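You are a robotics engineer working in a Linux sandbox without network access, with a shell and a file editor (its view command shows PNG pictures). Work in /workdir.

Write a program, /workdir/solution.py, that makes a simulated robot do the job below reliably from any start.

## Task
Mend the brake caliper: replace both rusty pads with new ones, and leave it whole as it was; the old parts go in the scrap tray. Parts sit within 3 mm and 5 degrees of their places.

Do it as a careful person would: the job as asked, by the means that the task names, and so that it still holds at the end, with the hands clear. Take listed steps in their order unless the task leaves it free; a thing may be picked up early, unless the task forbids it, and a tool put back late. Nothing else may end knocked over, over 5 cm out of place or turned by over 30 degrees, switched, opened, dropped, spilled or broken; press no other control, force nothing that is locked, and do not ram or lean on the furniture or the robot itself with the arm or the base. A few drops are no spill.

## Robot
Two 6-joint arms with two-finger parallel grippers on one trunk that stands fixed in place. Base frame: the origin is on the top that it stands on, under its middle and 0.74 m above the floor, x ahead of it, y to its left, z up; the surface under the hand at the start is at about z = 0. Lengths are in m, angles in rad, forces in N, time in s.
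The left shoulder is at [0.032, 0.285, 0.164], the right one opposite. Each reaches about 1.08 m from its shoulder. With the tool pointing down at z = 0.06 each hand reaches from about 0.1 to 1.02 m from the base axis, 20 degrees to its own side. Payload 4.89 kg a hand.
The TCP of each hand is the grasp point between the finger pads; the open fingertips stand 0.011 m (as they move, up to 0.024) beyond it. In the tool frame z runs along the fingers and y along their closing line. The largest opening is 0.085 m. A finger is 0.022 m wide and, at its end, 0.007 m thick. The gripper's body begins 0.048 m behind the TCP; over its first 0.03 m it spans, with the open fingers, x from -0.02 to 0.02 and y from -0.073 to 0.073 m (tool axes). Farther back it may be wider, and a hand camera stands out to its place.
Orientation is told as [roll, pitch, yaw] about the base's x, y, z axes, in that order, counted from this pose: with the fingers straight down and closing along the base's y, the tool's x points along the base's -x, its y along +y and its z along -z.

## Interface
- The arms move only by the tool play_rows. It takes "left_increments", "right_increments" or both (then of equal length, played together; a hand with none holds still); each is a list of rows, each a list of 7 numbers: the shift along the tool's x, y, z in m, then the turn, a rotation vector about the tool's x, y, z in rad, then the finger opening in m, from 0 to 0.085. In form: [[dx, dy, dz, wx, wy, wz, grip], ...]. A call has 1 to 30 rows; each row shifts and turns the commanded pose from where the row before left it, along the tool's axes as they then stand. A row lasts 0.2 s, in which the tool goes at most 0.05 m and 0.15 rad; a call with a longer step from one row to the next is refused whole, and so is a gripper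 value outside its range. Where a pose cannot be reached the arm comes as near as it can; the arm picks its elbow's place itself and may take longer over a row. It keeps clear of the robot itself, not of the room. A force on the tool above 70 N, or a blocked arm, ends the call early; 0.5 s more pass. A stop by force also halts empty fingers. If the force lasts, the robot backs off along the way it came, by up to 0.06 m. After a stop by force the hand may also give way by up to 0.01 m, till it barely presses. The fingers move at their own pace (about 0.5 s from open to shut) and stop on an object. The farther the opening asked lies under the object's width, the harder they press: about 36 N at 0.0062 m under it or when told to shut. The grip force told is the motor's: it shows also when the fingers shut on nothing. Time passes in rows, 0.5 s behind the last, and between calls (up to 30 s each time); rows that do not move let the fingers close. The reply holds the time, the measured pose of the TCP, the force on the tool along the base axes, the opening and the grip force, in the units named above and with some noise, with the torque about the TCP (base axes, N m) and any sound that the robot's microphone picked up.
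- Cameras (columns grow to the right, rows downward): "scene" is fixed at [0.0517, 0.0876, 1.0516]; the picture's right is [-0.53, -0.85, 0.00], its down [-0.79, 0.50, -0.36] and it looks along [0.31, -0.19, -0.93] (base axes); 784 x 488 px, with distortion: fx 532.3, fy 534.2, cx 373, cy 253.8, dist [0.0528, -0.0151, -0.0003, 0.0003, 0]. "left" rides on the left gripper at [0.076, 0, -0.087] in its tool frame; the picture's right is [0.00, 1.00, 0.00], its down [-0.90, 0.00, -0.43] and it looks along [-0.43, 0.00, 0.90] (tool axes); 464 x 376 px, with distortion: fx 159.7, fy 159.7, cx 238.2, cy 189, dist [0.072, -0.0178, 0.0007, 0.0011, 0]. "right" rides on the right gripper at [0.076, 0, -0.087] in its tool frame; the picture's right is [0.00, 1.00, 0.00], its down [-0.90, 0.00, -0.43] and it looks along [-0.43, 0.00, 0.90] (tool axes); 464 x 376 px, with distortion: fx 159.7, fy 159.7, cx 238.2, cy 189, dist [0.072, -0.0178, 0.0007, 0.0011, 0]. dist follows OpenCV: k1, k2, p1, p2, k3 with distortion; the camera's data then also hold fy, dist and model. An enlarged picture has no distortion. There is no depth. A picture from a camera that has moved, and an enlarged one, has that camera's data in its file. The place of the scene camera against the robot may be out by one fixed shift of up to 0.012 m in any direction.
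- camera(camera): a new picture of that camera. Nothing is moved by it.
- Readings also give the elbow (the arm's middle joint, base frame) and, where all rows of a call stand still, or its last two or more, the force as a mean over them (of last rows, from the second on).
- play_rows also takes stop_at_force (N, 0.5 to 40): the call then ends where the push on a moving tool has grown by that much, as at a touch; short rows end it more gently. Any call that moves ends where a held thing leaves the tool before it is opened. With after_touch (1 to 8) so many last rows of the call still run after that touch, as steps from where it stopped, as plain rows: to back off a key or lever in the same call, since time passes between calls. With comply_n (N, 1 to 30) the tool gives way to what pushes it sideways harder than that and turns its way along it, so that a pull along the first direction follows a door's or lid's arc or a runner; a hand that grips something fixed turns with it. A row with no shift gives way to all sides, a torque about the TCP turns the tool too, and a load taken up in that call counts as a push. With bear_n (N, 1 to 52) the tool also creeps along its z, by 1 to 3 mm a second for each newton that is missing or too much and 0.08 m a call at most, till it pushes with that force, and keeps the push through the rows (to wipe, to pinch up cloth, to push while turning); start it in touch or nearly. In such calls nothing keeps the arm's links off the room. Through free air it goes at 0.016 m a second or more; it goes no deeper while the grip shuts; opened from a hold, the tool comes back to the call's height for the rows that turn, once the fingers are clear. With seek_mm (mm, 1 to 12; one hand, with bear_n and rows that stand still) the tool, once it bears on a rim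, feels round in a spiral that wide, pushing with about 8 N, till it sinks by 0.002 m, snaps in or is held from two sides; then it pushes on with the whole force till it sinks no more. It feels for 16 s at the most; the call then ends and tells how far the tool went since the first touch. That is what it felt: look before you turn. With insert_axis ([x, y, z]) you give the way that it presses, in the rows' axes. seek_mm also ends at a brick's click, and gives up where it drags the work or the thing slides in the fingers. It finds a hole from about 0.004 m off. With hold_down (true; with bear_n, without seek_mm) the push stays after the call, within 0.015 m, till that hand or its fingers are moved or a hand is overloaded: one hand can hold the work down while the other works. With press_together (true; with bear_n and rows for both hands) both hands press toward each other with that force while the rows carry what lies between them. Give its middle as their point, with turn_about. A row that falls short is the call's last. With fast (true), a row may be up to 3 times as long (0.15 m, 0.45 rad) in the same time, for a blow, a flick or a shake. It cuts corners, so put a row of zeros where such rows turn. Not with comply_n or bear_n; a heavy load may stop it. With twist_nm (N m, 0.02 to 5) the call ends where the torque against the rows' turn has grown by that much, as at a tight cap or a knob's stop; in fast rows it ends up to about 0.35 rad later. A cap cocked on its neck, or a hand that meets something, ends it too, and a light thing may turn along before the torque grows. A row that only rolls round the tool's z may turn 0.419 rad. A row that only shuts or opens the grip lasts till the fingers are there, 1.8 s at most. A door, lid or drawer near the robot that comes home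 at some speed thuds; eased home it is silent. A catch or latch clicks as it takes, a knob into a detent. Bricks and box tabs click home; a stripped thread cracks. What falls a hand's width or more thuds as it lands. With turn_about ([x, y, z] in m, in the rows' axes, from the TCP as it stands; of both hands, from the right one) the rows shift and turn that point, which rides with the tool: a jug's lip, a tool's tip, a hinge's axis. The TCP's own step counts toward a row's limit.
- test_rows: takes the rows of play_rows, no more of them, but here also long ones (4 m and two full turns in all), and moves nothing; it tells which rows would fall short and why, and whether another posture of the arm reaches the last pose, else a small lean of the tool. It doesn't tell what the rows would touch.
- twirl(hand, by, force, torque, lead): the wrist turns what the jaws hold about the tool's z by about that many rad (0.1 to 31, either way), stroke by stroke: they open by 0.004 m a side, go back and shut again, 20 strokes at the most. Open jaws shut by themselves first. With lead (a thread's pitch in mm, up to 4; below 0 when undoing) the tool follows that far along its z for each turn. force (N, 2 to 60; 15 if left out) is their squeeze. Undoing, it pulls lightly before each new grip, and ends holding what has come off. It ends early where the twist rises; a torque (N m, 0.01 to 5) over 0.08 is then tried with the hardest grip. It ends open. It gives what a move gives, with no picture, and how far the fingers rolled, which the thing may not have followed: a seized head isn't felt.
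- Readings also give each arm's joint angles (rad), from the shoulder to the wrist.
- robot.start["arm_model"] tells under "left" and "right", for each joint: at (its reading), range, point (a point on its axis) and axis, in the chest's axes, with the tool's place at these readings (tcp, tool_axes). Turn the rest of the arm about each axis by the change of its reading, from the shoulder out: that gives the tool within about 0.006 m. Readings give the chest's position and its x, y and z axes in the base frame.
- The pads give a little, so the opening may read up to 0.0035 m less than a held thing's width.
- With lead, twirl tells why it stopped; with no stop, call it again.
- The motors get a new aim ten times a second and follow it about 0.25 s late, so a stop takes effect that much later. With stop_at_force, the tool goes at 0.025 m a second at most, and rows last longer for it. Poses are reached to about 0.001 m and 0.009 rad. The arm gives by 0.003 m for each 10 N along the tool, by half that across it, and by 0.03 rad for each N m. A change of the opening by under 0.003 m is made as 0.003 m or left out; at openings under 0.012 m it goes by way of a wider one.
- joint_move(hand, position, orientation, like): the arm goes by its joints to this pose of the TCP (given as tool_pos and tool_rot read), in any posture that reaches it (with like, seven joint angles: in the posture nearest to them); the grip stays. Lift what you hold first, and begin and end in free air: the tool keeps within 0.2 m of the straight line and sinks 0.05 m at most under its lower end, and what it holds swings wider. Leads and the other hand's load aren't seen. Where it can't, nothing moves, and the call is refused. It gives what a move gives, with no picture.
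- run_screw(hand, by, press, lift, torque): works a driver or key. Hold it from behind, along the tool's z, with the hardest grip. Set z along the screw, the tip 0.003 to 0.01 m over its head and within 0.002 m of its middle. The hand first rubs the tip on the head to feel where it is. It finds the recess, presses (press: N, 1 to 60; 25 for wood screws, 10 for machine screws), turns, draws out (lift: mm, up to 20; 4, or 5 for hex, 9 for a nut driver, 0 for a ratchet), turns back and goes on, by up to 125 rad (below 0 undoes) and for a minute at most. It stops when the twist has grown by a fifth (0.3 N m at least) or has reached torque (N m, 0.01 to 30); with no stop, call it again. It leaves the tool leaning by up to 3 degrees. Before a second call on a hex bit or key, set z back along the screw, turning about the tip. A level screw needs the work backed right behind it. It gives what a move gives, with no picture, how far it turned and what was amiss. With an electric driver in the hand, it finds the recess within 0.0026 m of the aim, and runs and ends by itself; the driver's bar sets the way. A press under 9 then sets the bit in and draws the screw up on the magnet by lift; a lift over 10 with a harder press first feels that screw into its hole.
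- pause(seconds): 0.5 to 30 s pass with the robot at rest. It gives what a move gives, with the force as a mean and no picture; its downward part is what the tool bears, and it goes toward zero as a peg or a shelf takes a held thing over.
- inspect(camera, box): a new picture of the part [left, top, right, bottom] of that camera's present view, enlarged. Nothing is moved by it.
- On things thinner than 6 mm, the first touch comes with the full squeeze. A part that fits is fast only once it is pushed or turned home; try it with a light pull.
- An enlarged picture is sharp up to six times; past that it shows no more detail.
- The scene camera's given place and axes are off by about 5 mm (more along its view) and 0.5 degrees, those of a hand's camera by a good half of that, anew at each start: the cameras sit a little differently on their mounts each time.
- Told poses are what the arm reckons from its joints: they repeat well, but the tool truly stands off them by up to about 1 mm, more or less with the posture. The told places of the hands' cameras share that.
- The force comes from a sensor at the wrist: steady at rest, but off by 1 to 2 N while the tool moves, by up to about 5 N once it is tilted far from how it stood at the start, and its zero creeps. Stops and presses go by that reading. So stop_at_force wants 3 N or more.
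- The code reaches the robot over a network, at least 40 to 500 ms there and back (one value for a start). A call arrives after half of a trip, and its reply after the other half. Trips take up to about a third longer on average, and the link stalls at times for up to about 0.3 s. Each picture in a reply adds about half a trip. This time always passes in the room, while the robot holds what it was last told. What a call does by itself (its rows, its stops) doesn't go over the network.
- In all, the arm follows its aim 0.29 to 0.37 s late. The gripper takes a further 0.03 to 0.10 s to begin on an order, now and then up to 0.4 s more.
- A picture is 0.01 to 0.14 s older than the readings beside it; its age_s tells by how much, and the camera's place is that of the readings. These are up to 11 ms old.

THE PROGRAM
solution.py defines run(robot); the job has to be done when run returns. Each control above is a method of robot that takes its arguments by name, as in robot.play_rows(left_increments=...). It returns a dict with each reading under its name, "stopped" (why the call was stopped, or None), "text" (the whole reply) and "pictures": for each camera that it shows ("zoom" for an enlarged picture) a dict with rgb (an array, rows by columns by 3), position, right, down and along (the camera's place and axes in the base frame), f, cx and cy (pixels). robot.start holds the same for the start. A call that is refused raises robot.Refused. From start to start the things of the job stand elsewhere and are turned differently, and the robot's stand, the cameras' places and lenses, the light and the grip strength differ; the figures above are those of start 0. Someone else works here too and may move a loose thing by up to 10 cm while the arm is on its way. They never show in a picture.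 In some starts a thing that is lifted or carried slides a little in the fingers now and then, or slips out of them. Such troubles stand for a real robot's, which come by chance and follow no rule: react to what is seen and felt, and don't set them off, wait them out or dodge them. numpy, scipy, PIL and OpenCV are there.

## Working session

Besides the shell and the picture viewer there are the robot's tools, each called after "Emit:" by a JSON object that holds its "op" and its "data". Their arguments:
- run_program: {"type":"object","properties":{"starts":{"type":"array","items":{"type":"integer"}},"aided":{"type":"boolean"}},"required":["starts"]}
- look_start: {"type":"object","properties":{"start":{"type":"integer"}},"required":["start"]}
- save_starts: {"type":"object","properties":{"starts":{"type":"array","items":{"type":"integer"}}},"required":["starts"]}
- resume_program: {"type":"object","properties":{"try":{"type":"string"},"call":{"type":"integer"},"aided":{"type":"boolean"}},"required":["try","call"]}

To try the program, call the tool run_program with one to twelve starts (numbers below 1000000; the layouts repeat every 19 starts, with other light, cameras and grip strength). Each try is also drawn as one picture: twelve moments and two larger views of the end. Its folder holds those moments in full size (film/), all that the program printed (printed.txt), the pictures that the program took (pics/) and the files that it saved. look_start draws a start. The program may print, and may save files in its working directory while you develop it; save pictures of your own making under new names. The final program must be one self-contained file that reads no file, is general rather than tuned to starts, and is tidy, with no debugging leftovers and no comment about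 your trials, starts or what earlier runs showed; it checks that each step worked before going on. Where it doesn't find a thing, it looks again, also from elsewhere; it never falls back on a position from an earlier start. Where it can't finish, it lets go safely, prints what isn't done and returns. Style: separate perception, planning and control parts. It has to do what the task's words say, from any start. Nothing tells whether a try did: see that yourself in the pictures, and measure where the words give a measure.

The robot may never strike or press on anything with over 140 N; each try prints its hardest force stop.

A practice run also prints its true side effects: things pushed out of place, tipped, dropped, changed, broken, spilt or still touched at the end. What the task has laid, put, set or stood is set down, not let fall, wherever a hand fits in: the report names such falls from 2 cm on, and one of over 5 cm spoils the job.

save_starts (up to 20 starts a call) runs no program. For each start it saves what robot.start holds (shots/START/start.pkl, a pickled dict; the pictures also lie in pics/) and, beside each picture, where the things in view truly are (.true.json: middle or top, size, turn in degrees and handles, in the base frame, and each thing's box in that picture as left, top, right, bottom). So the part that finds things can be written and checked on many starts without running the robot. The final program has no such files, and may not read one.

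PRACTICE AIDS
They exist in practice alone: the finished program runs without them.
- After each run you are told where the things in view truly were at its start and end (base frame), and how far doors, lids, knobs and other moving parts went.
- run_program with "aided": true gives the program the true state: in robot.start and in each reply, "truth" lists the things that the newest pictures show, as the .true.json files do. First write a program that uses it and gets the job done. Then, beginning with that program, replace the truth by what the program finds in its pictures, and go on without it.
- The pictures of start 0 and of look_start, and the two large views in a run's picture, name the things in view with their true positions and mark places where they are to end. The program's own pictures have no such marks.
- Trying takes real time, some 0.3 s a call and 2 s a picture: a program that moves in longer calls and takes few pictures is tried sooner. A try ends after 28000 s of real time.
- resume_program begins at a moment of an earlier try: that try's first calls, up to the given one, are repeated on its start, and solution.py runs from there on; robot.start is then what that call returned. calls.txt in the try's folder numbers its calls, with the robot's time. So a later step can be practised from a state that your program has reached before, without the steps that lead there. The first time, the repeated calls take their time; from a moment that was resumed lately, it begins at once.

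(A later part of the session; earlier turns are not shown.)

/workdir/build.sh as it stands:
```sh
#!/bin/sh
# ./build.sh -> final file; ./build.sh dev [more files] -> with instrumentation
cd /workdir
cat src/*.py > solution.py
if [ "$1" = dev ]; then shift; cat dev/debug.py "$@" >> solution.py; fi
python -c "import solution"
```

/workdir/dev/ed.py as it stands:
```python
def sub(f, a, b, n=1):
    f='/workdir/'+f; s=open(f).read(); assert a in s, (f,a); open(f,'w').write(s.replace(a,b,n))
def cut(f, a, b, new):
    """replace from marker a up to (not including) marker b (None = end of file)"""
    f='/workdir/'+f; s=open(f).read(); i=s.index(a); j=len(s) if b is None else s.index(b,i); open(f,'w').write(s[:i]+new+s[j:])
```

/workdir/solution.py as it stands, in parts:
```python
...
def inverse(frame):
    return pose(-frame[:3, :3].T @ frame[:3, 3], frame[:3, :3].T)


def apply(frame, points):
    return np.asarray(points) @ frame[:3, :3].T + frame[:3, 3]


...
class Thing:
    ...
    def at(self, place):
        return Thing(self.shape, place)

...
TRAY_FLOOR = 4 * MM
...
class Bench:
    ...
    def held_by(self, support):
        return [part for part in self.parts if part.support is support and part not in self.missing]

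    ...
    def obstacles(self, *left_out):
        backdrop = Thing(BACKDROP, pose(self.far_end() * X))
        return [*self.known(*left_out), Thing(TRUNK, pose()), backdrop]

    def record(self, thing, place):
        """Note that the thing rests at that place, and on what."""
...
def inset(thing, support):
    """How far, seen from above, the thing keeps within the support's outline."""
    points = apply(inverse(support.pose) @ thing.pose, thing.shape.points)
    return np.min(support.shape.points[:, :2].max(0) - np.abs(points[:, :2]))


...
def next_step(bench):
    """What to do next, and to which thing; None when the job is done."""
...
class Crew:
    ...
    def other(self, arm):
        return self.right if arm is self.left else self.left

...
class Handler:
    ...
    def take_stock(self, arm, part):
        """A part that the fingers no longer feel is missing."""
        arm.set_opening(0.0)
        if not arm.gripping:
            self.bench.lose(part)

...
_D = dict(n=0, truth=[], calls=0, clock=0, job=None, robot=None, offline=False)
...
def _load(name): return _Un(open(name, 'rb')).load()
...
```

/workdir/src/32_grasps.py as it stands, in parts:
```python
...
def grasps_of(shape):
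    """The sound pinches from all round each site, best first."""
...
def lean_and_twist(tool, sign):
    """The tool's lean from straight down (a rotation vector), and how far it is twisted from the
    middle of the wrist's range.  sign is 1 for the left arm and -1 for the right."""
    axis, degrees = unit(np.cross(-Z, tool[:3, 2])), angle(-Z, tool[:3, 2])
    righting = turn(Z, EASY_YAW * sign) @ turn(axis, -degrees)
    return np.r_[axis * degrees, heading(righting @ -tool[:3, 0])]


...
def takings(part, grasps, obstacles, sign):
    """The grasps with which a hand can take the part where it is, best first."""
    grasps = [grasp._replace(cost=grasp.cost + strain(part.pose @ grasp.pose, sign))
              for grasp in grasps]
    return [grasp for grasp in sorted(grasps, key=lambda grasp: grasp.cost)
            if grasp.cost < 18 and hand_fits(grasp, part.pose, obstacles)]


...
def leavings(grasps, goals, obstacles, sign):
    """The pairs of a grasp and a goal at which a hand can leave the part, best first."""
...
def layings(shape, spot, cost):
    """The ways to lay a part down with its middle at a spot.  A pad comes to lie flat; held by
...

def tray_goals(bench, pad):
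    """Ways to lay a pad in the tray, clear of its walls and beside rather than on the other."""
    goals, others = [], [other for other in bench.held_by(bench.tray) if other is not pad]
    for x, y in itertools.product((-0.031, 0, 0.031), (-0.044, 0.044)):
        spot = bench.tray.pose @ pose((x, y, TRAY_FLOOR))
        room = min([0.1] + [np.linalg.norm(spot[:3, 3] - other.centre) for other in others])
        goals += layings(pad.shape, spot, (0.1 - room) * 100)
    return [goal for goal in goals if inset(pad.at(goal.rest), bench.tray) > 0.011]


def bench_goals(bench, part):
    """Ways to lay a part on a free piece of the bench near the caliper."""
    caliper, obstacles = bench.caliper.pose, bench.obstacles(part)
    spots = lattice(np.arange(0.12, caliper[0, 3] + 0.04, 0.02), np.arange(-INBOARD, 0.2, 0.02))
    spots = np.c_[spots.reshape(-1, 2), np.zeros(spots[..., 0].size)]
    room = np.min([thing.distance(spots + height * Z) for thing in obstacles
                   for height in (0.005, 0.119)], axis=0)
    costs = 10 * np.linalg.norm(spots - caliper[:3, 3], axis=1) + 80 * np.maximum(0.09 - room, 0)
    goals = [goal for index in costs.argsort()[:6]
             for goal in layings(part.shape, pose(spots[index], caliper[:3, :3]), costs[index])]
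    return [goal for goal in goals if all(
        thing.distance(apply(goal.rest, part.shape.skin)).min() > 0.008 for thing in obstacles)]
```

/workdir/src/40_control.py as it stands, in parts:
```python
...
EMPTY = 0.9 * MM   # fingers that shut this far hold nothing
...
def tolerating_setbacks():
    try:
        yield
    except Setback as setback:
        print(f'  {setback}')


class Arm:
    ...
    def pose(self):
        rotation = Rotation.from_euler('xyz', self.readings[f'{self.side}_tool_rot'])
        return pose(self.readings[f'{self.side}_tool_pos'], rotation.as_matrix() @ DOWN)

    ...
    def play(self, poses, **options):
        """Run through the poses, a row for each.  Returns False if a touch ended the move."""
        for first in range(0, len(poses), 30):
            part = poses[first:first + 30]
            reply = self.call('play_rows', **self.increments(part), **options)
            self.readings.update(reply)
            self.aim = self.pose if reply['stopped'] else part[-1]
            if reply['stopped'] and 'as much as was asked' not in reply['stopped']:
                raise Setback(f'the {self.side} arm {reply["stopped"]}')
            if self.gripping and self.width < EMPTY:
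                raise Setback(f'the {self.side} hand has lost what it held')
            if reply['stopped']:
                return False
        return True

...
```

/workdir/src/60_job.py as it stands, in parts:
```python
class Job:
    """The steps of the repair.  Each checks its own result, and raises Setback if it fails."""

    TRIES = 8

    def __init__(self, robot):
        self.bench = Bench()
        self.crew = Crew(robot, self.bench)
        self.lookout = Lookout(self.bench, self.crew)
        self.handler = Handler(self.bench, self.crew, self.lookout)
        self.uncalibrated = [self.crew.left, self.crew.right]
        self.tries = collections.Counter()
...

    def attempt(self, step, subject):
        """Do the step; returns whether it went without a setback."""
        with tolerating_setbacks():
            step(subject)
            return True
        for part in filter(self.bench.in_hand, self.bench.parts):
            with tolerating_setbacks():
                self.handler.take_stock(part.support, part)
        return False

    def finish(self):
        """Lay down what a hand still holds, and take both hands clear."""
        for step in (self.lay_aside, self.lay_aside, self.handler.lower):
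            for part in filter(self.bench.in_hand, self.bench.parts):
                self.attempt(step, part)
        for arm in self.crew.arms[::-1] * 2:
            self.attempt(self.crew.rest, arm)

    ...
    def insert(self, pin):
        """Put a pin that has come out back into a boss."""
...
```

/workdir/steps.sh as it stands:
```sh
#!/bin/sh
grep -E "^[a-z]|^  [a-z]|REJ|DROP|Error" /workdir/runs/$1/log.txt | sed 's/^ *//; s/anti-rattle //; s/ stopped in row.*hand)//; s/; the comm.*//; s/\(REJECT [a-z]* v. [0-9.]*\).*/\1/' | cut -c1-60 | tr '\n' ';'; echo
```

View /workdir/runs/035_start400/film.png

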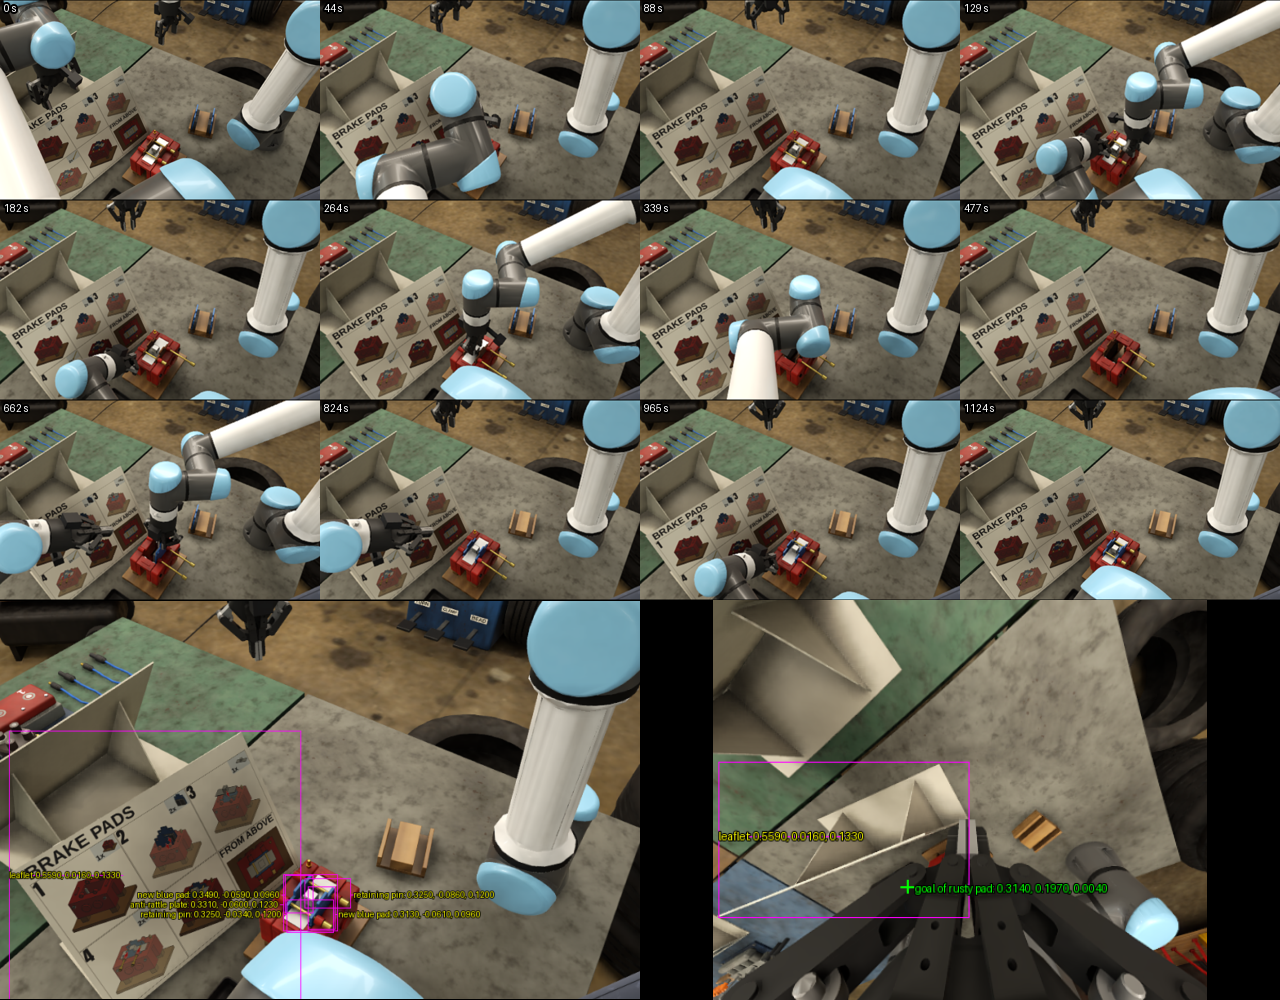

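```bash
cd /workdir && awk '/^scrap/{f=1} /^seat/{f=0} f' runs/035_start408/log.txt | grep -vE "fit (caliper|pad)" | cut -c1-110 | sed 's/^ *//'; sed -n '135,138p' runs/035_start400/calls.txt | cut -c1-400; echo; awk '/^push home/{n++} n>=2' runs/035_start403/log.txt | grep -vE "fit (caliper|pad|new|anti|rusty|scrap)" | cut -c1-120 | sed 's/^ *//'
```

```text
scrap: rusty pad
126/331s fit rusty v2 0.72/0.81 [-23.9 0.2 50.5] [0 0 -0.2] 
133/348s left jaws 0>4.7 27N [-23.3 1 139.7] [0.2 -0.1 -90.3] F [0.3 0.7 1.2]
136/358s fit scrap v1 0.96/0.96 [-15.7 255.2 0] [0 0 0] 
140/375s touch left [350.7 99.4 71.3] F [1.6 0.2 -1.2]
141/377s left jaws 85>85.1 0N [-29.8 209.6 71.4] [-0.3 -42.1 -90.1] F [0.8 0.5 0.1]
146/386s fit scrap v2 0.99/0.99 [-15.5 255.7 0] [0 0 0] 
146/386s fit rusty v2 0.88/0.90 [33.6 209.2 7.2] [0 -90 0] 
scrap: rusty pad
151/397s fit rusty v2 0.70/0.99 [24 0.2 50.6] [0 0 180] 
155/409s left jaws 0>4.7 27N [23.6 0.5 140.6] [0.2 -0.2 -90.4] F [0.5 0 0.4]
158/419s fit scrap v1 0.96/0.96 [-15.4 255.1 0] [0 0 0] 
161/432s touch left [334.8 175.1 109.5] F [-0.2 -0.4 -1.3]
the left hand met something on its way down
164/442s left jaws 0>4.7 27N [-46.9 284.6 226.7] [42.1 -0.1 -0.3] F [0.1 -0.4 -1.7]
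find: caliper
find: pad stand
find: scrap tray
174/469s fit scrap v1 0.97/0.97 [-15.2 256.1 0] [0 0 -0.3] 
scrap: rusty pad
177/473s fit scrap v1 0.97/0.97 [-15.4 256 0] [0 0 -0.1] 
180/484s touch left [334.1 176.1 109.8] F [-0.3 0 -1.4]
the left hand met something on its way down
183/494s left jaws 0>5.1 27N [-46.3 285.8 226.8] [42.2 -0.2 0.1] F [-0.7 -0.4 -2.1]
find: caliper
find: pad stand
find: scrap tray
193/519s fit scrap v1 0.98/0.98 [-15.6 256.5 0] [0 0 -0.2] 
scrap: rusty pad
196/523s fit scrap v1 0.96/0.96 [-15.9 256 0] [0 0 -0.1] 
200/538s touch left [334 175.7 92.8] F [0 -0.8 -0.9]
201/540s left jaws 85>85.1 0N [-46.4 286.4 92.9] [42 0.1 0] F [0.2 -0.8 1.6]
206/549s fit scrap v2 0.96/0.96 [-16 255.5 0] [0 0 -0.2] 
206/549s fit rusty v2 0.93/0.98 [-47.1 356 9.7] [69.4 69.2 -69.4] 
135 349.8 s test_rows
136 355.2 s play_rows
137 361.4 s play_rows
138 368.4 s play_rows

push home: pin
317/770s touch left [425.4 116.5 136.7] F [1.9 -0.3 -0.5]
326/788s fit pin v2 0.79/0.78 [-123.7 25.4 115.1] [0 -2.8 0.5] 
331/802s right jaws 0>11.5 21N [-129.8 24.9 134.8] [0.3 -2.8 180.2] F [0.8 0.1 0.6]
333/805s STOP the held thing left the tool; the comman right [263.5 65.4 138.6] F [-0.3 -0.8 1.1]
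the right arm stopped in row 4 (right hand): the held thing left the tool; the commanded pose is now the measured one
334/807s right jaws 12>12.1 0N [-117.7 25.9 138.8] [0.4 0 179.7] F [-0.4 -1 0.3]
338/812s fit pin v2 0.76/0.81 [-122.6 26.7 110.7] [0 -5.7 -0.4] 
341/823s right jaws 0>0.0 18N [-144.9 26.5 128.8] [0.2 -0.1 180.2] F [0.1 -0.2 1.2]
345/831s touch right [268.6 64.8 136.5] F [0.3 -0.1 0.1]
345/831s haul [44.1 0.5 0.1] w0.0 [-112.4 25.6 136.5] [-0.3 0.3 180] F [0.3 -0.1 0.1]
347/834s right jaws 0>0.0 18N [-117 25.6 136.9] [0 -0.2 180] F [0.3 -0.4 0]
351/839s fit pin v2 0.80/0.82 [-90.9 25.2 116.6] [0 -2.4 1.1] 
360/854s fit pin v2 0.69/0.71 [-50.3 -25.8 119.6] [0 2.3 -1.2] 
362/854s fit pin v2 0.79/0.77 [-91.7 24.9 114.9] [0 -4.3 1] 
the pin has not gone home
push home: pin
370/882s touch left [426.6 117.2 136.6] F [2.7 -0.5 -0.1]
379/900s fit pin v2 0.79/0.75 [-91.4 25.5 116] [0 -3.7 0.8] 
386/916s right jaws 0>12.1 22N [-97 25.6 135.2] [0.4 -3.6 181.1] F [-0.3 -0.2 3.2]
389/921s haul [-0.6 -0.1 -0.1] w11.5 [-85.9 26.1 138.4] [0.1 1.1 180.4] F [-16.9 -0.8 0.1]
394/929s touch right [296.3 64.8 142] F [-0.4 -0.9 -2.2]
400/940s touch right [318.2 65.6 138.3] F [3.1 -0.8 -2]
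400/940s haul [2.3 -0.4 0.1] w5.6 [-63.8 26.4 138.3] [-0.2 0.6 180.4] F [3.1 -0.8 -2]
402/944s right jaws 18>18.0 0N [-63.9 26.4 138.5] [-0.2 0.5 180.4] F [0.3 0 -0.2]
406/949s fit pin v2 0.78/0.71 [-87.1 26.1 118.6] [0 -0.5 0] 
409/960s right jaws 0>0.0 18N [-110 26.2 136.2] [-0.1 0 180.4] F [-0.1 -0.5 0.4]
413/967s touch right [301.7 65.6 137.4] F [0.3 -0.4 0.4]
413/967s haul [12.7 -0.3 -0.8] w0.0 [-81 26.3 137.4] [0.1 0.5 180.5] F [0.3 -0.4 0.4]
415/970s right jaws 0>0.0 18N [-84.9 26.2 136.4] [-0.3 0.2 180] F [0.9 0.3 0.1]
419/975s fit pin v2 0.71/0.65 [-59.9 25.8 120] [0 3 0.5] 
428/990s fit pin v2 0.70/0.71 [-50.3 -25.8 119.6] [0 2.3 -1.1] 
430/990s fit pin v2 0.79/0.76 [-60.4 26 118.7] [0 -1.1 -0.2] 
the pin has not gone home
push home: pin
438/1019s touch left [428.1 116.6 136.6] F [2.3 -0.7 0.3]
446/1038s right jaws 0>0.0 17N [-82.7 26.1 136.8] [-0.3 -0.3 179.8] F [-0.6 -0.5 0.9]
451/1047s haul [-0.1 0.2 -0.7] w0.0 [-68.2 25.8 137.3] [-0.2 1 179.9] F [-25.6 -1.3 9.3]
453/1050s right jaws 0>0.0 17N [-71.9 26 137.5] [-0.2 0.9 180] F [0.5 0.6 0.6]
457/1055s fit pin v2 0.75/0.58 [-50.4 26 118.7] [0 -1.2 0.2] 
review: caliper
475/1094s fit pin v2 0.69/0.67 [-50.3 -25.8 119.5] [0 2.2 -1] 
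477/1094s fit pin v2 0.75/0.71 [-50.8 26.1 118.7] [0 -1 -0.5] 
The caliper is mended.
483/1118s END cpu 128s wall 2415s
```

```bash
cd /workdir && PYTHONPATH=dev python - <<'E'
from ed import *
cut('src/32_grasps.py', 'def tray_goals(bench, pad):', 'def bench_goals(', '''def tray_goals(bench, pad):
    """Ways to lay a pad in the tray, beside rather than on the other, and clear of the walls even
    if it has slid in the fingers."""
    tray = bench.tray
    goals, others = [], [other for other in bench.held_by(tray) if other is not pad]
    for x, y in itertools.product((-0.031, 0, 0.031), (-0.051, -0.031, 0.031, 0.051)):
        spot = tray.pose @ pose((x, y, TRAY_FLOOR))
        room = min([0.1] + [np.linalg.norm(spot[:3, 3] - other.centre) for other in others])
        goals += layings(pad.shape, spot, (0.1 - room) * 100)
    return [goal for goal in goals if inset(pad.at(goal.rest), tray) > 0.011
            and inset(pad.at(goal.pose @ pose(-0.024 * Z)), tray) > 0.006]


''')
sub('src/40_control.py', '''            if self.gripping and self.width < EMPTY:
                raise''', '''            if self.gripping and self.width < EMPTY:
                self.gripping = False
                raise''')
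cut('src/60_job.py', '    def attempt(self, step, subject):', '    def finish(', '''    def attempt(self, step, subject):
        """Do the step, then feel what the hands still hold.  Returns whether the step went well."""
        done = False
        with tolerating_setbacks():
            step(subject)
            done = True
        for part in filter(self.bench.in_hand, self.bench.parts):
            with tolerating_setbacks():
                self.handler.take_stock(part.support, part)
        return done

''')
sub('src/60_job.py', 'TRIES = 8', 'TRIES = 10')
E
./build.sh dev; cat > /tmp/t.py <<'E'
import sys,glob,time,re; sys.path.insert(0,'/workdir')
import solution as S
from solution import *
print=S._print
S._D['offline']=True
class R: pass
S._D['robot']=R()
for run in ['400','401','402','403','405','408','409']:
  for f in sorted(glob.glob(f'runs/035_start{run}/state_*.pkl')):
    job,pics=S._load(f); b,c=job.bench,job.crew
    st=next_step(b)
    if st and st[0]=='scrap' and st[1].support is b.caliper and not b.held_by(b.tray):
        out=[]
        for pad in b.rusty_pads:
            t=time.time()
            grasps=takings(pad,grasps_of(pad.shape),b.obstacles(pad),1)
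            goals=tray_goals(b,pad)
            g,goal=next(leavings(grasps,goals,b.obstacles(pad),1))
            b.record(pad,goal.rest)
            out.append((len(goals),(apply(inverse(b.tray.pose),pad.centre)[:2]*1e3).round().tolist(),lean_and_twist(goal.pose@g.pose,1)[[0,1,3]].round().tolist(),round(time.time()-t,1)))
        print(run,out); break
E
python /tmp/t.py
```

```text
400 [(68, [-31.0, -31.0], [42.0, -0.0, 55.0], 4.8), (68, [31.0, 31.0], [42.0, -0.0, 55.0], 3.3)]
401 [(68, [-31.0, -31.0], [42.0, -0.0, 55.0], 3.5), (68, [31.0, 31.0], [42.0, -0.0, 55.0], 3.2)]
402 [(68, [-31.0, -31.0], [42.0, 0.0, 55.0], 3.6), (68, [31.0, 31.0], [42.0, 0.0, 55.0], 3.1)]
403 [(68, [0.0, -51.0], [0.0, 42.0, -35.0], 4.4), (68, [0.0, 51.0], [0.0, 42.0, -35.0], 3.0)]
405 [(68, [0.0, -51.0], [0.0, 42.0, -35.0], 3.1), (68, [0.0, 51.0], [0.0, 42.0, -35.0], 2.8)]
408 [(68, [-0.0, -51.0], [-0.0, -42.0, -35.0], 2.4), (68, [31.0, 31.0], [42.0, -0.0, 55.0], 3.5)]
409 [(68, [-31.0, -31.0], [42.0, 0.0, 55.0], 2.8), (68, [31.0, 31.0], [42.0, 0.0, 55.0], 2.9)]
```

```bash
cd /workdir && PYTHONPATH=dev python - <<'E'
from ed import *
sub('src/32_grasps.py', '''    for x, y in itertools.product((-0.031, 0, 0.031), (-0.051, -0.031, 0.031, 0.051)):
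        spot = tray.pose @ pose((x, y, TRAY_FLOOR))
''', '''    for x, y, end in itertools.product((-0.031, 0, 0.031), (0.031, 0.044, 0.051), (-1, 1)):
        spot = tray.pose @ pose((x, y * end, TRAY_FLOOR))
''')
E
./build.sh dev; python /tmp/t.py; cp solution.py bak/s036.py
```

```text
400 [(108, [-31.0, -31.0], [42.0, -0.0, 55.0], 5.3), (108, [31.0, 44.0], [-42.0, 0.0, 55.0], 3.5)]
401 [(108, [-31.0, -31.0], [42.0, -0.0, 55.0], 3.7), (108, [31.0, 31.0], [42.0, -0.0, 55.0], 2.4)]
402 [(108, [-31.0, -31.0], [42.0, 0.0, 55.0], 2.4), (108, [31.0, 31.0], [42.0, 0.0, 55.0], 1.8)]
403 [(108, [0.0, -31.0], [0.0, 42.0, -35.0], 1.7), (108, [0.0, 51.0], [0.0, 42.0, -35.0], 1.9)]
405 [(108, [0.0, -31.0], [0.0, 42.0, -35.0], 2.1), (108, [0.0, 51.0], [0.0, 42.0, -35.0], 1.9)]
408 [(108, [-0.0, -31.0], [-0.0, -42.0, -35.0], 2.9), (108, [31.0, 44.0], [-42.0, 0.0, 55.0], 3.1)]
409 [(108, [-31.0, -31.0], [42.0, 0.0, 55.0], 2.9), (108, [31.0, 44.0], [-42.0, -0.0, 55.0], 3.0)]
```

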